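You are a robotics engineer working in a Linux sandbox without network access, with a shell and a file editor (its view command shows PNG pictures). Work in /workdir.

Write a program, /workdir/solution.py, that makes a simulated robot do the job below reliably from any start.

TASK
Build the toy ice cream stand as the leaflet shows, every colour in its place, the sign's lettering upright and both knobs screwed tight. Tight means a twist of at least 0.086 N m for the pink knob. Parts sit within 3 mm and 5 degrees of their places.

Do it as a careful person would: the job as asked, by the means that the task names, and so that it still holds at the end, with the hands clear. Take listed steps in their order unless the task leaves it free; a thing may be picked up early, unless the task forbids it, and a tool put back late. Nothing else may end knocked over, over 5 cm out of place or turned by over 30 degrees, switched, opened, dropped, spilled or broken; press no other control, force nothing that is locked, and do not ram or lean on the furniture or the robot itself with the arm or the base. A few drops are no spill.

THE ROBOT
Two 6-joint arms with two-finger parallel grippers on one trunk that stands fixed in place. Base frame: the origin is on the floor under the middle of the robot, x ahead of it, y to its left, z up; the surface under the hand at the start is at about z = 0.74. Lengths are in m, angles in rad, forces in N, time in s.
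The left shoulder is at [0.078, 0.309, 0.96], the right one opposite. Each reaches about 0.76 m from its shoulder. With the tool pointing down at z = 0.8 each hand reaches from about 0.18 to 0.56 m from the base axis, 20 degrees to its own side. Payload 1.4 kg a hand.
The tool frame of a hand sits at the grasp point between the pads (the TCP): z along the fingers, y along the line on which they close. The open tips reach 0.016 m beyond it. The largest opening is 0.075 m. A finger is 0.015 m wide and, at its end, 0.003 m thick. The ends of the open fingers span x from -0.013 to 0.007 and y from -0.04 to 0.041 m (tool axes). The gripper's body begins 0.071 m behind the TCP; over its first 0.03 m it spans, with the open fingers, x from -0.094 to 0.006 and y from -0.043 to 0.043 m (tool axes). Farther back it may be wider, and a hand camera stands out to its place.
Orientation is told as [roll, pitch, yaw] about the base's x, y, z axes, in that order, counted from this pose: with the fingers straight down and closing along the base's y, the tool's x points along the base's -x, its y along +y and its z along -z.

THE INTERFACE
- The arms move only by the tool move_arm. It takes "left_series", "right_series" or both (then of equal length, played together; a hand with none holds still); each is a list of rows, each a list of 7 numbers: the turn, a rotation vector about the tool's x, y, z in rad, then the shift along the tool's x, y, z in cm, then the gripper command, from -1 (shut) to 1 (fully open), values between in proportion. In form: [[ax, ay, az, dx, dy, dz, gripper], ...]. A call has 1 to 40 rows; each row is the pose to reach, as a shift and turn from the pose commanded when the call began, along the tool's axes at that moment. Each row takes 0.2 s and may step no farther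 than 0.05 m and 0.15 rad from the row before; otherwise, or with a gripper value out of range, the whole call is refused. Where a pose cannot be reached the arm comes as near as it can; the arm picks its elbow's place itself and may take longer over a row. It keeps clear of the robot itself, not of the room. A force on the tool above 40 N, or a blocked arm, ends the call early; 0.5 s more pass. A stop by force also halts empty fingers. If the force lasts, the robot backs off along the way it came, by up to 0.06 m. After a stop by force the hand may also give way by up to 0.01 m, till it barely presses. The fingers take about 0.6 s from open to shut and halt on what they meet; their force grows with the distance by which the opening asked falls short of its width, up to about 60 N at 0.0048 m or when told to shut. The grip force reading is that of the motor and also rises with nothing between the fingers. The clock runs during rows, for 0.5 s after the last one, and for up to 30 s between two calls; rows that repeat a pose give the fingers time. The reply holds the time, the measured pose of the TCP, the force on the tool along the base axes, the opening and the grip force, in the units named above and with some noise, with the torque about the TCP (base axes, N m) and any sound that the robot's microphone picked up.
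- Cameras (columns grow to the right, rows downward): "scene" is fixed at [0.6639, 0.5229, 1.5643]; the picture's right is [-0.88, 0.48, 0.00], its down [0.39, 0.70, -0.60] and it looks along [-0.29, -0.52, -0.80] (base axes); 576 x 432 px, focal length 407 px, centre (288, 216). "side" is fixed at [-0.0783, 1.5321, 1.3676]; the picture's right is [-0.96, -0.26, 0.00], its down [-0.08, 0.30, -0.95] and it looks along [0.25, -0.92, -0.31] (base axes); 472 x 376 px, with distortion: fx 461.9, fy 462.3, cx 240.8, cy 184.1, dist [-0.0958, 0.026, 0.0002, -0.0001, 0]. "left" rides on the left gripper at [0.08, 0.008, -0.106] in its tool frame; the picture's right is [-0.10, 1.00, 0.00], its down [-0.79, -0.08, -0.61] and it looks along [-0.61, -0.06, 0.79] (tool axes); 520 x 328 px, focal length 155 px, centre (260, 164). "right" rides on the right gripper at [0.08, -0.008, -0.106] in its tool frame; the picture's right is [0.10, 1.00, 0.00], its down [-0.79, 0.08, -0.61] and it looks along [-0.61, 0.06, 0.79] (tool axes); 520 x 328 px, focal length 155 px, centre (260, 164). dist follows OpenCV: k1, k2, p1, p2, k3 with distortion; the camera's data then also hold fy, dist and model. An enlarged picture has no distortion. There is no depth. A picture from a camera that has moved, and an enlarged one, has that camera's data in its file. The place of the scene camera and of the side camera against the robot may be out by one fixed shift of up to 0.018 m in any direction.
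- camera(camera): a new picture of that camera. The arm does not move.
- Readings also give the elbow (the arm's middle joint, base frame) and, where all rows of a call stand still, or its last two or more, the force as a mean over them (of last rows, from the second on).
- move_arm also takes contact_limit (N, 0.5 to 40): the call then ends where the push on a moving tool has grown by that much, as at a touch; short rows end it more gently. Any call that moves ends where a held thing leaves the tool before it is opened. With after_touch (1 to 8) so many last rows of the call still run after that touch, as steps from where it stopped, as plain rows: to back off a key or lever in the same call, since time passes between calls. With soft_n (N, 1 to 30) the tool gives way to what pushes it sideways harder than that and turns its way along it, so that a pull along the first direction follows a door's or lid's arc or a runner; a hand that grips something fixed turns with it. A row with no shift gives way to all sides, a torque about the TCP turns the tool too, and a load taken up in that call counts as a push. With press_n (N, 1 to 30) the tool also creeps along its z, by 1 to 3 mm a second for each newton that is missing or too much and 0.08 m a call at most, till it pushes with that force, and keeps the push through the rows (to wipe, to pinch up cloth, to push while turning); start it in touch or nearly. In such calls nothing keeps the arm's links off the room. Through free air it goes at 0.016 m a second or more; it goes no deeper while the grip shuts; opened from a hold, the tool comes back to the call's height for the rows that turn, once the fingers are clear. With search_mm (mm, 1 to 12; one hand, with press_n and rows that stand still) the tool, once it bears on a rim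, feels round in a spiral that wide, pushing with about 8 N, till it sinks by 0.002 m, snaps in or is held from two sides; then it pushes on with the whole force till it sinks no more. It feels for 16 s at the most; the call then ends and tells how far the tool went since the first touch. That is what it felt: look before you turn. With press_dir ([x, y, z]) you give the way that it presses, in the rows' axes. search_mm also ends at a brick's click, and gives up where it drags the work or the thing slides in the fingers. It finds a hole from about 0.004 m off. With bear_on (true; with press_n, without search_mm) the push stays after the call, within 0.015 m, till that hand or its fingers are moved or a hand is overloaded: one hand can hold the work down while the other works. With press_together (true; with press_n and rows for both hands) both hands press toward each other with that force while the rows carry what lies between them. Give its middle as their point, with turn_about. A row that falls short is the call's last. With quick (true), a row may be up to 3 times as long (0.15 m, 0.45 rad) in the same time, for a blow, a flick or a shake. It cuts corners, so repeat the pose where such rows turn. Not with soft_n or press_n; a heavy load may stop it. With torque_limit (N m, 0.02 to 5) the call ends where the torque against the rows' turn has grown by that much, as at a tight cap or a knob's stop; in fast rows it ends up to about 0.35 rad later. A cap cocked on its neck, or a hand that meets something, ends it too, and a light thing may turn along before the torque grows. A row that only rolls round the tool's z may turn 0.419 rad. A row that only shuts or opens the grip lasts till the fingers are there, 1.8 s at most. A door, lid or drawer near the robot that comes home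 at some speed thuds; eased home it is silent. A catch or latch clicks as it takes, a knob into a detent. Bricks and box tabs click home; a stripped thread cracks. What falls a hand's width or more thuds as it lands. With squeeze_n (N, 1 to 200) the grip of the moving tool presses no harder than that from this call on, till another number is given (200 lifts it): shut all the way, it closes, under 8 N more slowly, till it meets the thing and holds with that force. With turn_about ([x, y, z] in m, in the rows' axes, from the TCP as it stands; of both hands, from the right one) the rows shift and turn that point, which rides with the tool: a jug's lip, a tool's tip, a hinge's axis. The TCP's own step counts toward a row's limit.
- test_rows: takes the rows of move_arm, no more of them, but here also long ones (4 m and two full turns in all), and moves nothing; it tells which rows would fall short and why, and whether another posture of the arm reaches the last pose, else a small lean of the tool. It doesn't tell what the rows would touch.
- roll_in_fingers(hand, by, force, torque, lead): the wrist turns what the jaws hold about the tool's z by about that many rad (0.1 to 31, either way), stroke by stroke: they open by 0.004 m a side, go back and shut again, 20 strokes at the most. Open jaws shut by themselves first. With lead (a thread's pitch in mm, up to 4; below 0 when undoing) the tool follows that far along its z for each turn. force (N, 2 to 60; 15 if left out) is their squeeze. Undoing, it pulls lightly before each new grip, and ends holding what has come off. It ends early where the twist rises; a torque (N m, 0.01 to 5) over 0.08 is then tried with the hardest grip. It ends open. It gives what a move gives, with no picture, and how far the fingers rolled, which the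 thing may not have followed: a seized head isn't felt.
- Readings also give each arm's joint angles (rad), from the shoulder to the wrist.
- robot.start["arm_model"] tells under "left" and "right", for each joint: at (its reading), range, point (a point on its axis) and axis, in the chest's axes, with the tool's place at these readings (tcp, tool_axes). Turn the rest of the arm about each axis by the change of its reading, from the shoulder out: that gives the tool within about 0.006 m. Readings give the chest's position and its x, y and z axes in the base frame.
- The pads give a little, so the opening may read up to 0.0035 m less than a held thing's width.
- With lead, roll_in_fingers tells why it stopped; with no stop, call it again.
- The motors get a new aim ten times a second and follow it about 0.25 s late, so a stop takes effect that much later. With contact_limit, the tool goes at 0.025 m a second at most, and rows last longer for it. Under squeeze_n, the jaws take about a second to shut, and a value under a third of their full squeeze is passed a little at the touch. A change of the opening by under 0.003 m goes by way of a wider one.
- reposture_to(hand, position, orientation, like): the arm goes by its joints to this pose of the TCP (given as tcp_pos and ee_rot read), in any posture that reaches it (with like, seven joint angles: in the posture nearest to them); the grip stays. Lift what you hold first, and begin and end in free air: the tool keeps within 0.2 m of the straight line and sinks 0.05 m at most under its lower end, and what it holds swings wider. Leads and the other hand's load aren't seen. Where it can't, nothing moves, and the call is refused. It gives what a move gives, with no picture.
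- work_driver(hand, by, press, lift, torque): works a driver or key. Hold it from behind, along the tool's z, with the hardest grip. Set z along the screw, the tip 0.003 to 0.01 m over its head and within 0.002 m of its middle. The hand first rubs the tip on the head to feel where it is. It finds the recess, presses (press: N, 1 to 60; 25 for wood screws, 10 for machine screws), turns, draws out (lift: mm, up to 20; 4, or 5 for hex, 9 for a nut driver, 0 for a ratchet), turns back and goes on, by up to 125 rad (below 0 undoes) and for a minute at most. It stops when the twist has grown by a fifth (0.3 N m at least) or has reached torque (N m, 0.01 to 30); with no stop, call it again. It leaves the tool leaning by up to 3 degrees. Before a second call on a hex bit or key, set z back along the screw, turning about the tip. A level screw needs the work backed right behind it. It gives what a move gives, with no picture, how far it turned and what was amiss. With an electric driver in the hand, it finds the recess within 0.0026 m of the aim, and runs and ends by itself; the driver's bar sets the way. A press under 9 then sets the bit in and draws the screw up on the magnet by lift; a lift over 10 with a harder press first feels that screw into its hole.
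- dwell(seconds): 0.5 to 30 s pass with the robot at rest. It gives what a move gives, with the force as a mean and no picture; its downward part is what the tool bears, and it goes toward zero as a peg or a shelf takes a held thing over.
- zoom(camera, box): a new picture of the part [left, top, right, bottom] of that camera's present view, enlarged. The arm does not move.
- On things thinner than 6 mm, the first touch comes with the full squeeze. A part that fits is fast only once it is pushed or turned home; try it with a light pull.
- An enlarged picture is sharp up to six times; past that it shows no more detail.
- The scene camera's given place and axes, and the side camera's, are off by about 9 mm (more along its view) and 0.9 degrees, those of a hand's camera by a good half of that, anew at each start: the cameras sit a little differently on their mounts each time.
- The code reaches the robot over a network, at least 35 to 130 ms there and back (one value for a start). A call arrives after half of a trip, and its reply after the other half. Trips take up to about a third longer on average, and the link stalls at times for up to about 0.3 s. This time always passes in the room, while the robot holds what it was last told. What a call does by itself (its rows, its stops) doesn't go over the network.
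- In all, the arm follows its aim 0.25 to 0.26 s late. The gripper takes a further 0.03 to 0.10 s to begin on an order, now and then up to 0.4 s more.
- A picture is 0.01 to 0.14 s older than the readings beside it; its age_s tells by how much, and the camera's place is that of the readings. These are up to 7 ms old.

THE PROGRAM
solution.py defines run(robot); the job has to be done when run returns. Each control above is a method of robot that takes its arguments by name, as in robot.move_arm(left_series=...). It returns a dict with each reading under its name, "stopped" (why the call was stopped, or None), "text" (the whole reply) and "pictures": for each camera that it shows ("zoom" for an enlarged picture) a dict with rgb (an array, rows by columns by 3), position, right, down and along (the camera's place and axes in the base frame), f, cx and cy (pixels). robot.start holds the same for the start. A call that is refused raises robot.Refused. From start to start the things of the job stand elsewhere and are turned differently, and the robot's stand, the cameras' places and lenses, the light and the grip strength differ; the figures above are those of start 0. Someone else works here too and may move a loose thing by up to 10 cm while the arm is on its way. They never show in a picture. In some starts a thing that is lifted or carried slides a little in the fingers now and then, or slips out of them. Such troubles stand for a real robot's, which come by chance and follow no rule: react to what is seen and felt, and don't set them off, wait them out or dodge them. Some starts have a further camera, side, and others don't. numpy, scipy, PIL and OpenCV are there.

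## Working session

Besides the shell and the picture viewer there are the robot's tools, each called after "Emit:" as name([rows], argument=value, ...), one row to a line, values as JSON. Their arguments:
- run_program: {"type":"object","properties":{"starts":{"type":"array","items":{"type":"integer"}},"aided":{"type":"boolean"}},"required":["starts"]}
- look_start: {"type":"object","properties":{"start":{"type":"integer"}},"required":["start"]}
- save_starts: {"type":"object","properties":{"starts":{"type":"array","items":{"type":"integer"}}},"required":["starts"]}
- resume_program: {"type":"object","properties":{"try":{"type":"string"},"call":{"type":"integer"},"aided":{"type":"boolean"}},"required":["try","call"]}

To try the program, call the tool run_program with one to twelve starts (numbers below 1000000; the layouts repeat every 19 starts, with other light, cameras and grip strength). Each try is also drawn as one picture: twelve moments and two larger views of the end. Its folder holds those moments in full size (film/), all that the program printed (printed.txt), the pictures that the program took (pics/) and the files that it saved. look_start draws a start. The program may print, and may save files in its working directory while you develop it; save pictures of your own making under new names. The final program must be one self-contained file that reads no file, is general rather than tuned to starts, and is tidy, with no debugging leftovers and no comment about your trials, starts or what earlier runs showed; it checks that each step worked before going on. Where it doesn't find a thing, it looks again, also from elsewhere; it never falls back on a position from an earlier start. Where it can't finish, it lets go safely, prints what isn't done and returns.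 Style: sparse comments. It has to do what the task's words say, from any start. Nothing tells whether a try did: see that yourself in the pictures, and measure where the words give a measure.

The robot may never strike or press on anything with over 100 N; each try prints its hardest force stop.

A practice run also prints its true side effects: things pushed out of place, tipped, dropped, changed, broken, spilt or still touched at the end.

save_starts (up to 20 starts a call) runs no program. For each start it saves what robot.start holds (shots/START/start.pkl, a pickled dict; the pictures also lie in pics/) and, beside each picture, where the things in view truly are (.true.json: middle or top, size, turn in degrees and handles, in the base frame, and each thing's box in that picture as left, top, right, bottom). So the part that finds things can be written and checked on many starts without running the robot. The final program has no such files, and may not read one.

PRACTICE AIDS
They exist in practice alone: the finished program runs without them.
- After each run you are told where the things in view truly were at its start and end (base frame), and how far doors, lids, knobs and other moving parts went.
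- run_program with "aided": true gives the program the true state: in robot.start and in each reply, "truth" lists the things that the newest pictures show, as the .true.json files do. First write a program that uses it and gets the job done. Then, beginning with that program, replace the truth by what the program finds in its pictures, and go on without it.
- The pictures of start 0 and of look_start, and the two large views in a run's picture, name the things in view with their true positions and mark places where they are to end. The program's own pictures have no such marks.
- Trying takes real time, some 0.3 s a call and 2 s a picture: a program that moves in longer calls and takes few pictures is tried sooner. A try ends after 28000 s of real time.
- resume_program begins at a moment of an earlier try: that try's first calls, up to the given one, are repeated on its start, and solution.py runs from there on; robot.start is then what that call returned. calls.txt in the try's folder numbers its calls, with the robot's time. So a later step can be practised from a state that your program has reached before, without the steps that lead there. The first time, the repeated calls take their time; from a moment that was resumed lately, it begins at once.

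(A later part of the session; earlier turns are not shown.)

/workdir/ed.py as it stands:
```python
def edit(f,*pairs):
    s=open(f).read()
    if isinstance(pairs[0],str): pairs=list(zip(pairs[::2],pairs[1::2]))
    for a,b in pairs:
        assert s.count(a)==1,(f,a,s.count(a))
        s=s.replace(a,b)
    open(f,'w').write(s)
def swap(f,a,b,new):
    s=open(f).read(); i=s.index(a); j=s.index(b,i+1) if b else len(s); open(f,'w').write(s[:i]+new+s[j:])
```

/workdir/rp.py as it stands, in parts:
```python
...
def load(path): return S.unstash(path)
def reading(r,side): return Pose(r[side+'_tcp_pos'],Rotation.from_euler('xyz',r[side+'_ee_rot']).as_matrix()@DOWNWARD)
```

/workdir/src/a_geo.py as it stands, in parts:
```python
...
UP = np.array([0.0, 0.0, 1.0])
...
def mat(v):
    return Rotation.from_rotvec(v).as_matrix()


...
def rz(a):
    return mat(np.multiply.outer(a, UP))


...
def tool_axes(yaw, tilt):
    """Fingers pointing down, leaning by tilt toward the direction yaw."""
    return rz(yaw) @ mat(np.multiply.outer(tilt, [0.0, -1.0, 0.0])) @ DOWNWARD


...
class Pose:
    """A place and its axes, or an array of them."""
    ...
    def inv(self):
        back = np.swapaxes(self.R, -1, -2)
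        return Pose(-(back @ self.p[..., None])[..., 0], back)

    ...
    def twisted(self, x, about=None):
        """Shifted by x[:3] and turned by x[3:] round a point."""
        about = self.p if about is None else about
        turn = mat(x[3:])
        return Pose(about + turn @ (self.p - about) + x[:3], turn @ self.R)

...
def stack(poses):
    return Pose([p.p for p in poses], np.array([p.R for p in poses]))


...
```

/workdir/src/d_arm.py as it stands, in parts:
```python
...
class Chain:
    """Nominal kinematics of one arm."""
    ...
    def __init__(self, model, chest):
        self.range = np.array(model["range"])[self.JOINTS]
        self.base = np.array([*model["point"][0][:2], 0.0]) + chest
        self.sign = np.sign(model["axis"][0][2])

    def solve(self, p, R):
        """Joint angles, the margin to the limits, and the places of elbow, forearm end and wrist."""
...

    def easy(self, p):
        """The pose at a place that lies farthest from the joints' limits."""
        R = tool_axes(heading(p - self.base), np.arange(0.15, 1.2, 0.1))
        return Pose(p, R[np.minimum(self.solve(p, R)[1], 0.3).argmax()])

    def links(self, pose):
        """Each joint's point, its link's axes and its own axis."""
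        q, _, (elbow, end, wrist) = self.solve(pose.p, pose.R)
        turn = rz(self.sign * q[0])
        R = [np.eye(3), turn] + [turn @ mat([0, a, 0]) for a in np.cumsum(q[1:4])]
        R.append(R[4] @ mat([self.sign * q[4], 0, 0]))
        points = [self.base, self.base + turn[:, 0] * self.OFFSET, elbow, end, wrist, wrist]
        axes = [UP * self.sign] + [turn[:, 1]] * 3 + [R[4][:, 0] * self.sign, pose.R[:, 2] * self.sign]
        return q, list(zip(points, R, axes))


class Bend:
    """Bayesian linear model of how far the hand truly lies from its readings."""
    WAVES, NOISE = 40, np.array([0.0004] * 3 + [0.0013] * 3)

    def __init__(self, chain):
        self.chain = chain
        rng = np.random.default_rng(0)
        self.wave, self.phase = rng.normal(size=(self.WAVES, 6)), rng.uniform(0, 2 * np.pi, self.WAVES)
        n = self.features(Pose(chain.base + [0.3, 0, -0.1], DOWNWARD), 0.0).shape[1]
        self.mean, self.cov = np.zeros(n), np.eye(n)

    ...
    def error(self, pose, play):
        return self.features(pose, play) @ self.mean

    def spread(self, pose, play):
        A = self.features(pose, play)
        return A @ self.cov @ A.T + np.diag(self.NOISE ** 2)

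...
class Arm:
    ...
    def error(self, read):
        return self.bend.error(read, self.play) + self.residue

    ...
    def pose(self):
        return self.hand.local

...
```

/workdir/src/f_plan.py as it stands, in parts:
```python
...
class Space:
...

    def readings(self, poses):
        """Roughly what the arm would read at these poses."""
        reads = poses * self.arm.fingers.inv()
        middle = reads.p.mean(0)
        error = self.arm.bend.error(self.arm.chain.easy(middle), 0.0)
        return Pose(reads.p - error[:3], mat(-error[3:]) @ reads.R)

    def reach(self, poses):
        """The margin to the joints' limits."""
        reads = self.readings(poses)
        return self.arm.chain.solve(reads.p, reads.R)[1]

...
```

```bash
cd /workdir && for f in lg.py hv.py rp.py e38.py e21.py e15.py e23.py e33.py vl.py; do echo "#### $f"; cat $f; done; ls runs | tail -30
```

```text
#### lg.py
import glob,pickle,sys,time,json
for f in sorted(glob.glob('/workdir/src/[a-w]_*.py')): exec(compile(open(f).read(),f,'exec'))
np.set_printoptions(precision=4,suppress=True,linewidth=200)
D=np.radians
def getlog(r):
    log,vs=pickle.load(open(glob.glob(f'runs/{r}*/log.pkl')[0],'rb'))
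    for d in vs:
        d['v']=View(dict(rgb=cv2.imdecode(d['rgb'],1),f=d['f'],cx=d['c'][0]+.5,cy=d['c'][1]+.5),Frame(Pose(d['p'],d['R'])))
    return log,vs
def u8(i): return np.uint8(np.clip(i,0,255))
def sheet(ims,out='v/a.png',cols=4,sc=1,names=None):
    ims=[cv2.resize(u8(i),None,fx=sc,fy=sc,interpolation=cv2.INTER_AREA) for i in ims]
    h=max(i.shape[0] for i in ims);w=max(i.shape[1] for i in ims);cols=min(cols,len(ims))
    M=np.zeros((-(-len(ims)//cols)*h,cols*w,3),np.uint8)
    for k,i in enumerate(ims):
        i=i.copy()
        if names: cv2.putText(i,str(names[k]),(3,14),0,0.5,(255,255,0),1)
        M[k//cols*h:k//cols*h+i.shape[0],k%cols*w:k%cols*w+i.shape[1]]=i
    cv2.imwrite(out,M[:,:,::-1])
def dots(im,u,c=(0,255,0),r=.8):
    for p in u: cv2.circle(im,tuple(np.int32(np.clip(p,-3000,3000)*16)),int(r*16),c,-1,16,4)
    return im
def overlay(v,things,solids=(),k=1,crop=None,r=.8):
    im=u8(cv2.resize(v.rgb,None,fx=k,fy=k,interpolation=cv2.INTER_CUBIC)); us=[]
    for t in things:
        o=Outline(v,t,solids); dots(im,(o.pixels+.5)*k-.5,r=r); us.append(o.pixels)
    if crop:
        u=np.vstack(us)
        if len(u):
            c=((u.min(0)+u.max(0))/2*k).astype(int); x,y=np.clip(c-crop//2,0,np.maximum(np.array(im.shape[1::-1])-crop,0)); im=im[y:y+crop,x:x+crop]
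    return im
KIND={'toy ice cream counter':'counter','toy cone':'cone','toy cream swirl':'swirl','toy cherry':'cherry','toy toffee stick':'toffee','green post':'post','ice cream sign':'sign',**{c+' toy scoop':c for c in 'pink yellow blue brown green purple'.split()}}
def true_things(truth):
    return [Thing(KIND[t['name']],Pose([*t['centre'][:2],t['foot_top_z'][0]],rz(D(t['yaw'])))) for t in truth if t['name'] in KIND]
#### hv.py
"""replay of looks"""
from lg import *
import re,functools
def say(*a): pass
st=pickle.load(open('shots/0/start.pkl','rb'))
class R0: start=st
@functools.lru_cache(1)
def data(run): return getlog(run)
def looks(run):
    out=[];held=False;kind=None
    for l in open(glob.glob(f'runs/{run}/dbg.txt')[0]):
        if '  width' in l: held=True
        if '  home' in l or 'TROUBLE' in l: held=False
        m=re.match(r'\[(\d+) \d+\]   look (\w+):([\d.]+)\[([^]]*)\]',l)
        if m: out.append(dict(n=int(m.group(1)),kind=m.group(2),share=float(m.group(3)),k=len(m.group(4).split(',')),held=held,line=l))
    return out
def rebuild(run,L):
    log,vs=data(run); ds=[d for d in vs if L['n']-L['k']<d['n']<=L['n']]; d=ds[0]; side=d['cam']
    arms={s:Arm(R0,s) for s in SIDES}
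    for s,a in arms.items(): a.hand.local=Pose(*d['arms'][s][:2]); a.width=d['arms'][s][2]
    arm=arms[side]; arm.hand.cov=spread(.001,.001,.001,.004,.004,.004); arm.camera.frame.local=arm.pose.inv()*Pose(*d['est'])
    T=[Thing(k,Pose(p,R)) for k,p,R in d['things']]; views=[]
    for x in ds:
        v=x['v']; v.screens=(lambda c:lambda:[y for s,a in arms.items() for y in a.solids(s==c)])(x['cam'])
        v.frame=arm.camera.frame if x['cam']==side else Frame(ORIGIN,spread(0.0015,0.0015,0.002,0.0005,0.0005,0.001),Frame(Pose(*x['est']))); views.append(v)
    thing=min([t for t in T if t.kind==L['kind']],key=lambda t:norm(t.pose(t.shape.skin)-arm.pose.p,axis=1).min())
    if L['held']: thing.put(thing.pose,None,arm.hand)
    return arm,views,thing,T
#### rp.py
"""offline helpers: load a stash"""
import pickle, sys, numpy as np, types
import solution as S
from solution import *
class Fake:
    n=0;t=0;f=sys.stdout;Refused=ValueError
    def keep(*a): pass
S.robot_debug=Fake()
np.set_printoptions(precision=4,suppress=True,linewidth=200)
def load(path): return S.unstash(path)
def reading(r,side): return Pose(r[side+'_tcp_pos'],Rotation.from_euler('xyz',r[side+'_ee_rot']).as_matrix()@DOWNWARD)
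#### e38.py
from lg import *
SHAPES['trunk']=Shape([block("dark", 121, 432, 796, 856, 41, rough=0.002)])
st=pickle.load(open('shots/0/start.pkl','rb'))
class R0: start=st
arms=[Arm(R0,s) for s in SIDES]
S=[x for a in arms for x in a.solids(pose=Pose([0.19,0.5*-a.chain.sign,1.0],tool_axes(0.8*-a.chain.sign,0.1)))]
runs={}
for d in pickle.load(open('trunkviews.pkl','rb')):
    v=View(dict(rgb=d['rgb'],f=d['f'],cx=d['c'][0]+.5,cy=d['c'][1]+.5),Frame(Pose(d['p'],d['R'])),S.copy); v.cam=d['cam']; runs.setdefault(d['run'],(Pose(*d['G']),[]))[1].append(v)
for r,(G,vs) in runs.items():
    out=r[4:]+' g '+str((G([0.171,0,0.8])-[0.171,0,0.8])[:2].round(3)*1000)
    for cams in (['scene'],['scene','side']):
        V=[v for v in vs if v.cam in cams]; res=[]
        for x in (0,-.02,.02,-.04,.04):
            t=Thing('trunk',Pose([x,0,0])); t.loosen(0.015,1e-4,1e-4,0.01); rep=fit(V,[t],rounds=6); c,s=np.array(list(rep.values())).T
            res.append((c@s/(c.sum()+10),t))
        s,t=max(res,key=lambda r:r[0])
        out+='   %.2f '%s+str(((t.pose([0.171,0,.8])-G([0.171,0,.8]))[:2]*1000).round(0))+' %.0f'%(1000*wrap(t.pose.yaw-G.yaw))+' '+','.join('%.0f'%(100*x[0]) for x in res)
    print(out,flush=True)
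#### e21.py
from lg import *
def say(*a): print('   ',*a)
def scene(n):
    st=pickle.load(open(f'shots/{n}/start.pkl','rb')); seen={}
    for cam in('scene','side','left','right'):
        try:
            for t in json.load(open(f'shots/{n}/pics/000_{cam}.true.json'))['things']: seen[(t['name'],*t['centre'])]=t
        except FileNotFoundError: pass
    T=true_things(list(seen.values()))
    class R: start=st; Refused=ValueError
    b=Builder(R); b.things=T; b.counter=[t for t in T if t.kind=='counter'][0]
    p,q=[t for t in T if t.kind=='post']; T.append(Thing('holder', Pose([*(p.pose.p + q.pose.p)[:2] / 2, TABLE], rz(heading(p.pose.p - q.pose.p)))))
    return b,st,seen
if __name__=='__main__':
  for n in range(19):
    b,st,seen=scene(n); s=[t for t in b.things if t.kind=='sign'][0]; C=b.counter
    v=View(st['pictures']['scene'],Frame(camera_pose(st['pictures']['scene']))); t0=time.time()
    c=list(islice(sightings([v],'counter',stances('counter'),[]),3))
    print(n,'sign',s.pose.p[:2].round(3),'yaw %.0f'%np.degrees(s.pose.yaw),'tilt',[t['tilt'] for t in seen.values() if 'sign' in t['name']],'counter',C.pose.p[:2].round(2),'%.0f'%np.degrees(C.pose.yaw),[('%.0f'%(1000*norm(x.pose.p-C.pose.p)),'%.0f'%np.degrees(wrap(x.pose.yaw-C.pose.yaw,np.pi))) for x in c],'%.0fs'%(time.time()-t0))
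#### e15.py
from lg import *
def say(*a): print('   ',*a)
for n in map(int,sys.argv[1:]):
    st=pickle.load(open(f'shots/{n}/start.pkl','rb')); seen={}
    for cam in('scene','side','left','right'):
        try:
            for t in json.load(open(f'shots/{n}/pics/000_{cam}.true.json'))['things']: seen[(t['name'],*t['centre'])]=t
        except FileNotFoundError: pass
    T=true_things(list(seen.values()))
    class R: start=st; Refused=ValueError
    b=Builder(R); b.things=T; b.counter=[t for t in T if t.kind=='counter'][0]; t0=time.time()
    p,q=[t for t in T if t.kind=='post']; T.append(Thing('holder', Pose([*(p.pose.p + q.pose.p)[:2] / 2, TABLE], rz(heading(p.pose.p - q.pose.p)))))
    out=f'{n}: '
    for seat in b.seats:
        if seat.kind=='knob':
            seat.thing=Thing('knob',seat.pose(b.counter)); T.append(seat.thing); o=[]
            import lg; lg.say=lambda *a:o.append(a); b.choose_stroke(seat); out+=' knob:%s%s/%s'%(o[0][1][0],o[0][2][5:],o[0][4][5:]); continue
        while not seat.thing:
            try: pick,target=b.choose(seat)
            except Trouble: out+=f' {seat.kind[:3]}:NONE'; seat.thing=[t for t in b.loose() if t.kind==seat.kind][0]; seat.thing.local=seat.pose(b.counter); break
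            out+=' %s:%s%d%s%s(%.1f)'%(pick.thing.kind[:3],pick.arm.side[0],round(np.degrees(np.pi-pick.grasp.lean)),'L%.2f'%pick.lean.lean if pick.lean.lean>.01 else '','' if target is seat else '>RELAY%s'%target.pose(b.counter).p[:2].round(2),pick.merit)
            pick.thing.local=target.pose(b.counter); target.thing=pick.thing
    print(out,'%.0fs'%(time.time()-t0),flush=True)
#### e23.py
from e21 import *
import lg
lg.say=say
for n in map(int,sys.argv[1:]):
    b,st,seen=scene(n); sign=[t for t in b.things if t.kind=='sign'][0]
    for seat in b.seats:
        if seat.kind=='sign': break
        seat.thing=[t for t in b.loose() if t.kind==seat.kind][0]; seat.thing.local=seat.pose(b.counter)
    class Stop(Exception): pass
    def app(arm,thing,grasp,out):
        global T
        T=thing.pose*grasp; print('   tool',T.p,'z',T.R[:,2],'x',T.R[:,0]); raise Stop
    b.approach=app
    for a in b.arms: a.open_to=lambda *a:None
    for i in range(6):
        try:
            t0=time.time(); pick,target=b.choose(seat); print(n,pick.arm.side,pick.merit,pick.grasp(PAD),pick.lean.lean,target is seat,time.time()-t0); break
        except Stop:
            inward=-np.sign(sign.pose.inv()(T.p)[0])*np.eye(3)[0]; outward=np.sign(sign.pose.R[0,1])*np.eye(3)[1]
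            c=sign.pose(inward*0.06); a=-0.032/0.195*np.cross(inward,outward)[2]
            sign.local=sign.local.twisted(np.r_[sign.pose.R@inward*0.012,0,0,a],c); print('  %.0fs'%(time.time()-t0))
#### e33.py
from hv import *
run,n=sys.argv[1],int(sys.argv[2]); L=[l for l in looks(run) if l['n']==n][0]
rng=np.random.default_rng(0); res=[]
for k in range(14):
    arm,views,thing,T=rebuild(run,L); S=lambda:[s for t in T for s in t.solids()]
    local=thing.local; thing.cov=spread(.005,.005,.005,.1,.1,.1); x=rng.normal(size=6)*[.005,.001,.005,.02,.15,.02]*(k>0)
    near=[t for t in T if t is not thing and t.kind in('counter','brown','green')]
    rep=fit(views,[thing]+near,S,start={thing:local.twisted(x,PAD)}); c,s=np.array([rep[v,thing] for v in views]).T
    print(k,'%.2f'%(c@s/c.sum()),s.round(2),(thing.local.twisted(np.zeros(6)).minus(local)*1000).round(1))
    res.append((c@s/c.sum(),[overlay(v,[thing],S()) for v in views]))
sheet(max(res,key=lambda r:r[0])[1],'v/a.png',cols=2)
#### vl.py
import cv2,sys,numpy as np
ims=[cv2.imread(f'runs/{sys.argv[1]}/L{int(n):04d}.jpg') for n in sys.argv[2:]]; w=max(i.shape[1] for i in ims)
M=np.vstack([np.pad(i,((0,0),(0,w-i.shape[1]),(0,0))) for i in ims]); k=min(1,1500/w)
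cv2.imwrite('v/a.png',cv2.resize(M,None,fx=k,fy=k,interpolation=cv2.INTER_AREA))
021_start6
021_start7
022_start0
022_start12
022_start13
022_start17
023_start20
023_start21
023_start22
023_start23
023_start24
023_start27
023_start28
023_start29
023_start30
023_start32
023_start33
023_start34
024_start0
024_start13
024_start15
024_start17
024_start4
024_start9
028_start38
028_start42
028_start47
028_start50
028_start51
028_start55
```

```bash
cd /workdir && for r in 38 51 55 47 42 50; do echo "=== $r"; grep -E "TROUBLE|choose|real |ease out|stroke" runs/028_start$r/dbg.txt | cut -c1-150 | awk '{print}' | head -60 | grep -vE "choose (cone|pink|yellow|blue|brown|green|purple) [a-z]+ [0-9.]+ tilt [0-9]+ grip \[[^]]*\] lean 0.00  \[" ; done
```

```text
=== 38
[124 159] TROUBLE the cone is not where it was
[326 438] TROUBLE no free way for the left arm
[417 524] choose swirl left 2.7 tilt 0 grip [ 0.  0. 17.] lean 0.00  [0.3 0.1 0.9]
[438 557] choose cherry right 3.1 tilt 10 grip [ 0.  0. 19.] lean 0.00  [0.3 0.  0.9]
[460 592] choose toffee right 4.7 tilt 20 grip [ 0.  0. 22.] lean 0.00  [ 0.3 -0.   0.9]
[481 624] choose post right 4.3 tilt 35 grip [  0.   0. 140.] lean 0.00  [0.4 0.2 0.8]
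[502 654] choose post right 4.4 tilt 30 grip [  0.   0. 140.] lean 0.00  [ 0.4 -0.1  0.8]
[523 681] ease out right -13.334086942888877 [0.1754 0.0395 0.7399] 1.4630182776586218 [ 0.0058  0.0056 -0.    ]
[525 692] TROUBLE stopped in row 7 (right hand): the held thing left the tool; the commanded pose is now the measured one
[580 726] ease out right -13.309554491420798 [0.1754 0.0395 0.7399] 1.4630182776586218 [ 0.0058  0.0056 -0.    ]
[651 788] ease out right -15.539801455919417 [0.1869 0.0534 0.7401] 1.5556031593660362 [ 0.0053  0.006  -0.    ]
[715 862] choose sign right 3.0 tilt 35 grip [ 0.  0. 22.] lean 0.15  [0.4 0.  0.9]
[723 900] TROUBLE no free way for the right arm
[724 924] TROUBLE no free way for the right arm
[725 940] TROUBLE no free way for the right arm
[726 958] TROUBLE no free way for the right arm
[727 975] TROUBLE no free way for the right arm
[728 997] TROUBLE no free way for the right arm
[729 1017] TROUBLE no free way for the right arm
[730 1039] TROUBLE no free way for the right arm
[734 1083] real 2375 s
=== 51
[144 153] TROUBLE the cone is not where it was
[247 225] choose cone left 4.4 tilt 5 grip [ 0.  0. 50.] lean 0.00 RELAY [0.4 0.2 0.7]
[436 522] choose swirl left 2.6 tilt 20 grip [ 0.  0. 17.] lean 0.00  [ 0.4 -0.   0.9]
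[464 555] TROUBLE the swirl did not stay where it was set
[544 598] choose swirl right 4.4 tilt 30 grip [  0.   0. 140.] lean 0.00 RELAY [ 0.3 -0.1  0.7]
[564 651] choose swirl right 4.4 tilt 30 grip [  0.   0. 140.] lean 0.00 RELAY [ 0.3 -0.3  0.7]
[617 728] choose swirl right 3.1 tilt 0 grip [ 0.  0. 16.] lean 0.00 RELAY [ 0.3 -0.3  0.7]
[626 768] TROUBLE no free way for the right arm
[719 894] choose swirl right 4.7 tilt 20 grip [ 0.  0. 22.] lean 0.00 RELAY [ 0.3 -0.4  0.7]
[740 956] TROUBLE no way to bring the swirl
[819 996] TROUBLE no way to bring the swirl
[901 1036] TROUBLE no way to bring the swirl
[972 1071] TROUBLE no way to bring the swirl
[1054 1110] TROUBLE no way to bring the swirl
[1126 1144] TROUBLE no way to bring the swirl
[1206 1183] TROUBLE no way to bring the swirl
[1286 1221] TROUBLE no way to bring the swirl
[1286 1221] real 3072 s
=== 55
[334 461] choose swirl left 2.6 tilt 10 grip [ 0.  0. 17.] lean 0.00  [ 0.3 -0.   0.9]
[360 502] choose cherry right 3.1 tilt 5 grip [ 0.  0. 19.] lean 0.00  [ 0.3 -0.1  0.9]
[385 542] choose toffee right 4.7 tilt 20 grip [ 0.  0. 22.] lean 0.00  [ 0.3 -0.2  0.9]
[409 578] choose post right 4.4 tilt 30 grip [  0.   0. 140.] lean 0.00  [0.4 0.  0.8]
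[470 662] TROUBLE the post does not go in
[572 756] choose post left 4.4 tilt 30 grip [  0.   0. 140.] lean 0.00  [0.4 0.  0.8]
[597 807] choose post right 4.3 tilt 30 grip [  0.   0. 140.] lean 0.00  [ 0.4 -0.2  0.8]
[620 844] TROUBLE the post does not sit right
[651 848] choose post right 4.4 tilt 30 grip [  0.   0. 140.] lean 0.00  [ 0.4 -0.2  0.8]
[673 881] ease out right -16.300538605141924 [ 0.1942 -0.0872  0.7398] 1.5389529011910155 [ 0.0049  0.0063 -0.    ]
[675 889] TROUBLE stopped in row 4 (right hand): the held thing left the tool; the commanded pose is now the measured one
[706 892] ease out right -16.300538605141924 [ 0.1942 -0.0872  0.7398] 1.5389529011910155 [ 0.0049  0.0063 -0.    ]
[797 962] ease out left -17.018566883083675 [ 0.2043 -0.0718  0.7397] 1.6410456621399088 [ 0.006  -0.0053  0.    ]
[805 1001] TROUBLE the fingers did not get to the sign
[836 1005] ease out left -16.840337086070562 [ 0.2017 -0.0734  0.7392] 1.6423134540737705 [ 0.0049 -0.0063  0.    ]
[844 1025] TROUBLE the fingers did not get to the sign
[875 1031] ease out right -18.619141200455534 [ 0.203 -0.072  0.739] 1.640011288624121 [ 0.0063  0.005  -0.    ]
[967 1110] choose sign right 2.1 tilt 20 grip [-30.   0.  22.] lean 0.27  [ 0.4 -0.1  0.9]
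[989 1183] choose knob left 3.6 tilt 25 grip [ 0.   0.  15.5] lean 0.00  [0.4 0.  1. ]
[1017 1227] stroke left tilt 20 [ 0.  0. 13.] span 127
[1118 1465] choose knob right 2.8 tilt 40 grip [ 0.   0.  15.5] lean 0.00  [ 0.4 -0.2  1. ]
[1143 1547] stroke right tilt 20 [ 0.  0. 13.] span 150
[1260 1772] real 4478 s
=== 47
[344 430] choose swirl left 2.5 tilt 15 grip [ 0.  0. 17.] lean 0.00  [0.4 0.  0.9]
[369 467] choose cherry right 3.0 tilt 15 grip [ 0.  0. 19.] lean 0.00  [ 0.4 -0.   0.9]
[395 505] choose toffee right 3.5 tilt 20 grip [ 0.  0. 30.] lean 0.00  [ 0.4 -0.1  0.9]
[420 540] choose post right 4.0 tilt 40 grip [  0.   0. 140.] lean 0.00  [0.5 0.1 0.8]
[445 569] choose post right 4.4 tilt 30 grip [  0.   0. 140.] lean 0.00  [ 0.5 -0.2  0.8]
[470 600] choose sign left 3.0 tilt 35 grip [-30.   0.  22.] lean 0.00  [ 0.5 -0.   0.9]
[480 624] TROUBLE no way to set the sign as it is held
[528 644] choose sign right 2.1 tilt 50 grip [ 0.  0. 22.] lean 0.00  [ 0.5 -0.   0.9]
[553 717] choose knob left 3.5 tilt 25 grip [ 0.   0.  15.5] lean 0.00  [0.5 0.1 1. ]
[581 766] stroke left tilt 30 [ 0.   0.  15.5] span 127
[682 988] TROUBLE no way to bring the knob
[715 995] TROUBLE no way to bring the knob
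[747 995] TROUBLE no way to bring the knob
[779 995] TROUBLE no way to bring the knob
[811 995] TROUBLE no way to bring the knob
[843 995] TROUBLE no way to bring the knob
[875 995] TROUBLE no way to bring the knob
[907 995] TROUBLE no way to bring the knob
[907 995] real 2618 s
=== 42
[240 296] TROUBLE stopped in row 3 (right hand): the held thing left the tool; the commanded pose is now the measured one
[414 464] choose swirl left 2.5 tilt 15 grip [ 0.  0. 17.] lean 0.00  [ 0.4 -0.   0.9]
[438 495] choose cherry right 3.0 tilt 20 grip [ 0.  0. 19.] lean 0.00  [ 0.5 -0.   0.9]
[460 530] choose toffee right 4.1 tilt 35 grip [ 0.  0. 22.] lean 0.00  [ 0.5 -0.   0.9]
[485 565] choose post right 4.3 tilt 35 grip [  0.   0. 140.] lean 0.00  [0.4 0.1 0.8]
[508 620] choose post right 2.6 tilt 55 grip [  0.   0. 115.] lean 0.00  [0.6 0.  0.8]
[551 684] choose sign left 4.0 tilt 25 grip [ 0.  0. 22.] lean 0.00  [0.5 0.1 0.9]
[583 767] choose knob left 3.8 tilt 20 grip [ 0.   0.  15.5] lean 0.00  [0.4 0.1 1. ]
[611 820] stroke left tilt 20 [ 0.  0. 13.] span 150
[697 1035] choose knob left 2.4 tilt 45 grip [ 0.   0.  15.5] lean 0.00  [0.6 0.  1. ]
[724 1088] stroke left tilt 50 [ 0.  0. 13.] span 75
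[905 1407] real 3578 s
=== 50
[116 119] TROUBLE the cone is not where it was
[266 295] choose blue right 3.9 tilt 20 grip [  0.   0. 140.] lean 0.00 RELAY [ 0.3 -0.4  0.7]
[388 519] choose swirl left 2.4 tilt 25 grip [ 0.  0. 17.] lean 0.00  [ 0.4 -0.1  0.9]
[411 554] choose cherry right 3.1 tilt 10 grip [ 0.  0. 19.] lean 0.00  [ 0.4 -0.1  0.9]
[437 600] choose toffee right 4.7 tilt 20 grip [ 0.  0. 22.] lean 0.00  [ 0.4 -0.2  0.9]
[462 636] choose post right 4.4 tilt 30 grip [  0.   0. 140.] lean 0.00  [ 0.5 -0.   0.8]
[487 668] choose post right 4.4 tilt 30 grip [  0.   0. 140.] lean 0.00  [ 0.5 -0.2  0.8]
[512 727] choose sign right 2.2 tilt 35 grip [ 0.  0. 22.] lean 0.15  [ 0.5 -0.1  0.9]
[523 788] TROUBLE the right arm fell short
[569 817] choose sign right 2.1 tilt 35 grip [30.  0. 22.] lean 0.00  [ 0.5 -0.1  0.9]
[578 838] TROUBLE no way to set the sign as it is held
[623 856] choose sign right 1.2 tilt 40 grip [-60.   0.  22.] lean 0.00  [ 0.5 -0.1  0.9]
[632 876] TROUBLE no way to set the sign as it is held
[677 893] choose sign right 1.1 tilt 50 grip [ 0.  0. 22.] lean 0.00  [ 0.5 -0.1  0.9]
[702 936] choose knob left 3.2 tilt 40 grip [ 0.   0.  15.5] lean 0.00  [ 0.5 -0.   1. ]
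[724 973] stroke right tilt 40 [ 0.   0.  15.5] span 97
[849 1234] choose knob left 2.1 tilt 40 grip [ 0.   0.  15.5] lean 0.00 RELAY [0.6 0.1 0.7]
[867 1284] choose knob right 2.7 tilt 45 grip [ 0.   0.  15.5] lean 0.00  [ 0.5 -0.2  1. ]
[894 1341] stroke right tilt 30 [ 0.  0. 13.] span 142
[1017 1571] real 3861 s
```

```bash
cd /workdir && cat e34.py; cat > e40.py <<'E'
from rp import *
import glob
for run in ('38','42','47','50','51','55'):
    log,vs=pickle.load(open(f'runs/028_start{run}/log.pkl','rb'))
    b=load(sorted(glob.glob(f'runs/028_start{run}/m*.pkl'))[-1])
    for arm in b.arms:
        rows=[]
        for n,(name,k,r) in enumerate(log):
            if arm.side+'_joint angles' in r and arm.side+'_series' in k:
                rd=reading(r,arm.side); q=arm.chain.solve(rd.p,rd.R)[0]; t=rd.twisted(arm.bend.error(rd,0)); qt=arm.chain.solve(t.p,t.R)[0]
                rows.append((q[3],qt[3],n+1))
        rows.sort(reverse=True)
        print(run,arm.side,' '.join('%.3f/%.3f@%d'%r for r in rows[:7]))
print(arm.chain.range)
E
OMP_NUM_THREADS=1 python3 e40.py
```

```text
from rp import *
run='runs/'+sys.argv[1]; side=sys.argv[2]; lo,hi=int(sys.argv[3]),int(sys.argv[4])
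log,vs=pickle.load(open(run+'/log.pkl','rb')); b=load(run+'/m01.pkl'); arm=b.arms[side=='right']
n0=int([l for l in open(run+'/dbg.txt') if 'STASH m01' in l][0].split()[-1]); cmd=arm.command
for i in range(n0+1,hi+1):
    name,k,r=log[i-1]
    if side+'_series' not in k: continue
    rows=k[side+'_series']; way=[cmd*Pose(np.array(x[3:6])/100,mat(x[:3])) for x in rows]; cmd=way[-1]
    P=reading(r,side)
    if i>=lo:
        print(i,len(rows),'t',r['time_s'],'lag',(P.minus(cmd)*1000).round(0),'q',np.array(r[side+'_joint angles'])[[0,1,3,4,5,6]],'cmd q',arm.chain.solve(cmd.p,cmd.R)[0],r[side+'_force'])
        if len(sys.argv)>5 and i==int(sys.argv[5]):
            for w in way: print('      ',w.p,arm.chain.solve(w.p,w.R)[:2])
    if r['stopped']: cmd=P
38 left 1.443/1.438@362 1.442/1.434@352 1.441/1.434@361 1.427/1.475@24 1.404/1.417@615 1.396/1.442@608 1.393/1.408@32
38 right 1.491/1.479@578 1.452/1.497@50 1.446/1.498@569 1.441/1.484@634 1.440/1.485@626 1.440/1.491@169 1.439/1.482@161
42 left 1.439/1.486@36 1.391/1.436@271 1.385/1.414@53 1.363/1.407@45 1.343/1.406@626 1.339/1.403@621 1.338/1.402@622
42 right 1.442/1.395@71 1.435/1.403@295 1.432/1.373@311 1.430/1.396@62 1.409/1.356@80 1.384/1.341@303 1.357/1.323@88
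47 left 1.462/1.456@50 1.442/1.429@41 1.367/1.366@58 1.344/1.351@591 1.342/1.349@595 1.341/1.328@66 1.338/1.345@592
47 right 1.428/1.444@67 1.383/1.390@76 1.341/1.361@115 1.335/1.354@294 1.333/1.353@217 1.333/1.353@554 1.333/1.332@85
50 left 1.442/1.408@54 1.433/1.428@37 1.423/1.416@46 1.325/1.320@725 1.324/1.317@62 1.323/1.318@412 1.323/1.318@168
50 right 1.449/1.525@63 1.444/1.536@523 1.442/1.534@524 1.432/1.522@522 1.410/1.529@692 1.396/1.462@72 1.339/1.408@930
51 left 1.509/1.478@176 1.507/1.476@671 1.505/1.474@1157 1.488/1.461@686 1.488/1.460@511 1.485/1.451@1092 1.481/1.450@1003
51 right 1.473/1.442@519 1.469/1.438@876 1.459/1.463@1278 1.456/1.427@1261 1.444/1.412@796 1.436/1.404@64 1.436/1.402@1102
55 left 1.476/1.512@1046 1.475/1.511@1033 1.473/1.510@1038 1.473/1.509@1037 1.470/1.506@1042 1.468/1.505@1034 1.467/1.504@1056
55 right 1.505/1.503@780 1.477/1.473@74 1.454/1.439@65 1.423/1.411@547 1.412/1.412@83 1.412/1.418@789 1.409/1.409@564
[[-2.5831  3.0194]
 [-1.5359  2.0595]
 [ 0.0349  3.0543]
 [-1.5359  1.5359]
 [ 0.0349  3.1067]
 [-2.0595  2.0595]]
```

```bash
cd /workdir && cp -r src src_028 && cat > p1.py <<'E'
from ed import *
f='src/d_arm.py'
edit(f,'''        self.range = np.array(model["range"])[self.JOINTS]
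''','''        self.range = np.array(model["range"])[self.JOINTS]
        self.range[3, 1] -= 0.035
''')
swap(f,'    def easy(self, p):','class Bend:','''    def links(self, pose):
        """Each joint's point, its link's axes and its own axis."""
        q, _, (elbow, end, wrist) = self.solve(pose.p, pose.R)
        turn, pitches = rz(self.sign * q[..., 0]), np.cumsum(q[..., 1:4], -1).T
        R = [np.eye(3), turn] + [turn @ mat(np.multiply.outer(a, [0, 1, 0])) for a in pitches]
        R.append(R[4] @ mat(np.multiply.outer(q[..., 4], [self.sign, 0, 0])))
        points = [self.base, self.base + turn[..., 0] * self.OFFSET, elbow, end, wrist, wrist]
        axes = [UP * self.sign] + [turn[..., 1]] * 3 + [R[4][..., 0] * self.sign, pose.R[..., 2] * self.sign]
        return q, list(zip(points, R, axes))


''')
swap(f,'        n = self.features(Pose(chain.base','    def spread(self, pose, play):','''        n = 6 * 7 + 10 + 6 * self.WAVES
        self.mean, self.cov = np.zeros(n), np.eye(n)

    def effect(self, pose, play, weights):
        """The shift and turn of the hand for each column of weights: every link and joint is a little off."""
        q, links = self.chain.links(pose)
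        parts = iter(np.split(weights, np.cumsum([3, 3, 1, 1, 3] + [3, 3, 1] * 5 + [3, 3])))
        shift = turn = 0
        for i, (point, R, axis) in enumerate(links):
            spin, slip, angle = R @ next(parts) * 0.007, R @ next(parts) * 0.0015, next(parts) * 0.023
            if i == 0:
                angle, slip = angle + next(parts) * play * 0.002, slip + next(parts) * 0.015
            spin = spin + axis[..., None] * angle
            shift, turn = shift + slip + np.cross(spin, (pose.p - point)[..., None], axis=-2), turn + spin
        shift, turn = shift + pose.R @ next(parts) * 0.006, turn + pose.R @ next(parts) * 0.008
        waves = np.cos(q @ self.wave.T + self.phase) * np.sqrt(2 / self.WAVES)
        rest = np.tensordot(waves, next(parts).reshape(6, self.WAVES, -1), (-1, 1))
        return np.concatenate([shift, turn], -2) + rest * np.repeat([0.0006, 0.004], 3)[:, None]

    def features(self, pose, play):
        return self.effect(pose, play, np.eye(len(self.mean)))

    def error(self, pose, play):
        return self.effect(pose, play, self.mean[:, None])[..., 0]

''')
f='src/f_plan.py'
swap(f,'    def readings(self, poses):','    def reach(self','''    def readings(self, poses):
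        """About what the arm would read at these poses."""
        reads = poses * self.arm.fingers.inv()
        error = self.arm.bend.error(reads, 0.0)
        return Pose(reads.p - error[:, :3], mat(-error[:, 3:]) @ reads.R)

''')
E
PYTHONPATH=. python3 p1.py && cat > e41.py <<'E'
from rp import *
import lg,time
b=load('runs/028_start47/m10.pkl'); arm=b.arms[0]
new=lg.Bend(lg.Chain(lg.pickle.load(open('shots/0/start.pkl','rb'))['arm_model']['left'],np.array([0,0,0.96]))); new.chain.base=arm.chain.base; new.mean=arm.bend.mean
P=Pose([0.4,0.1,0.9],tool_axes(-0.3,0.4))
print(abs(new.features(P,0.5)-arm.bend.features(P,0.5)).max(), new.error(P,.3), arm.bend.error(P,.3))
Ps=lg.stack([P]*2700); t=time.time(); e=new.error(Ps,.3); print(e[0],time.time()-t)
t=time.time(); [new.error(P,.3) for _ in range(100)]; print(time.time()-t); t=time.time(); [arm.bend.error(P,.3) for _ in range(100)]; print(time.time()-t)
t=time.time(); [new.features(P,.3) for _ in range(100)]; print(time.time()-t)
E
OMP_NUM_THREADS=1 python3 e41.py; grep -n "easy" src/*.py
```

```text
8.673617379884035e-19 [ 0.0061 -0.0002 -0.001   0.0037 -0.0097 -0.0028] [ 0.0061 -0.0002 -0.001   0.0037 -0.0097 -0.0028]
[ 0.0061 -0.0002 -0.001   0.0037 -0.0097 -0.0028] 0.016004085540771484
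0.09578919410705566
0.12401151657104492
0.1436901092529297
```

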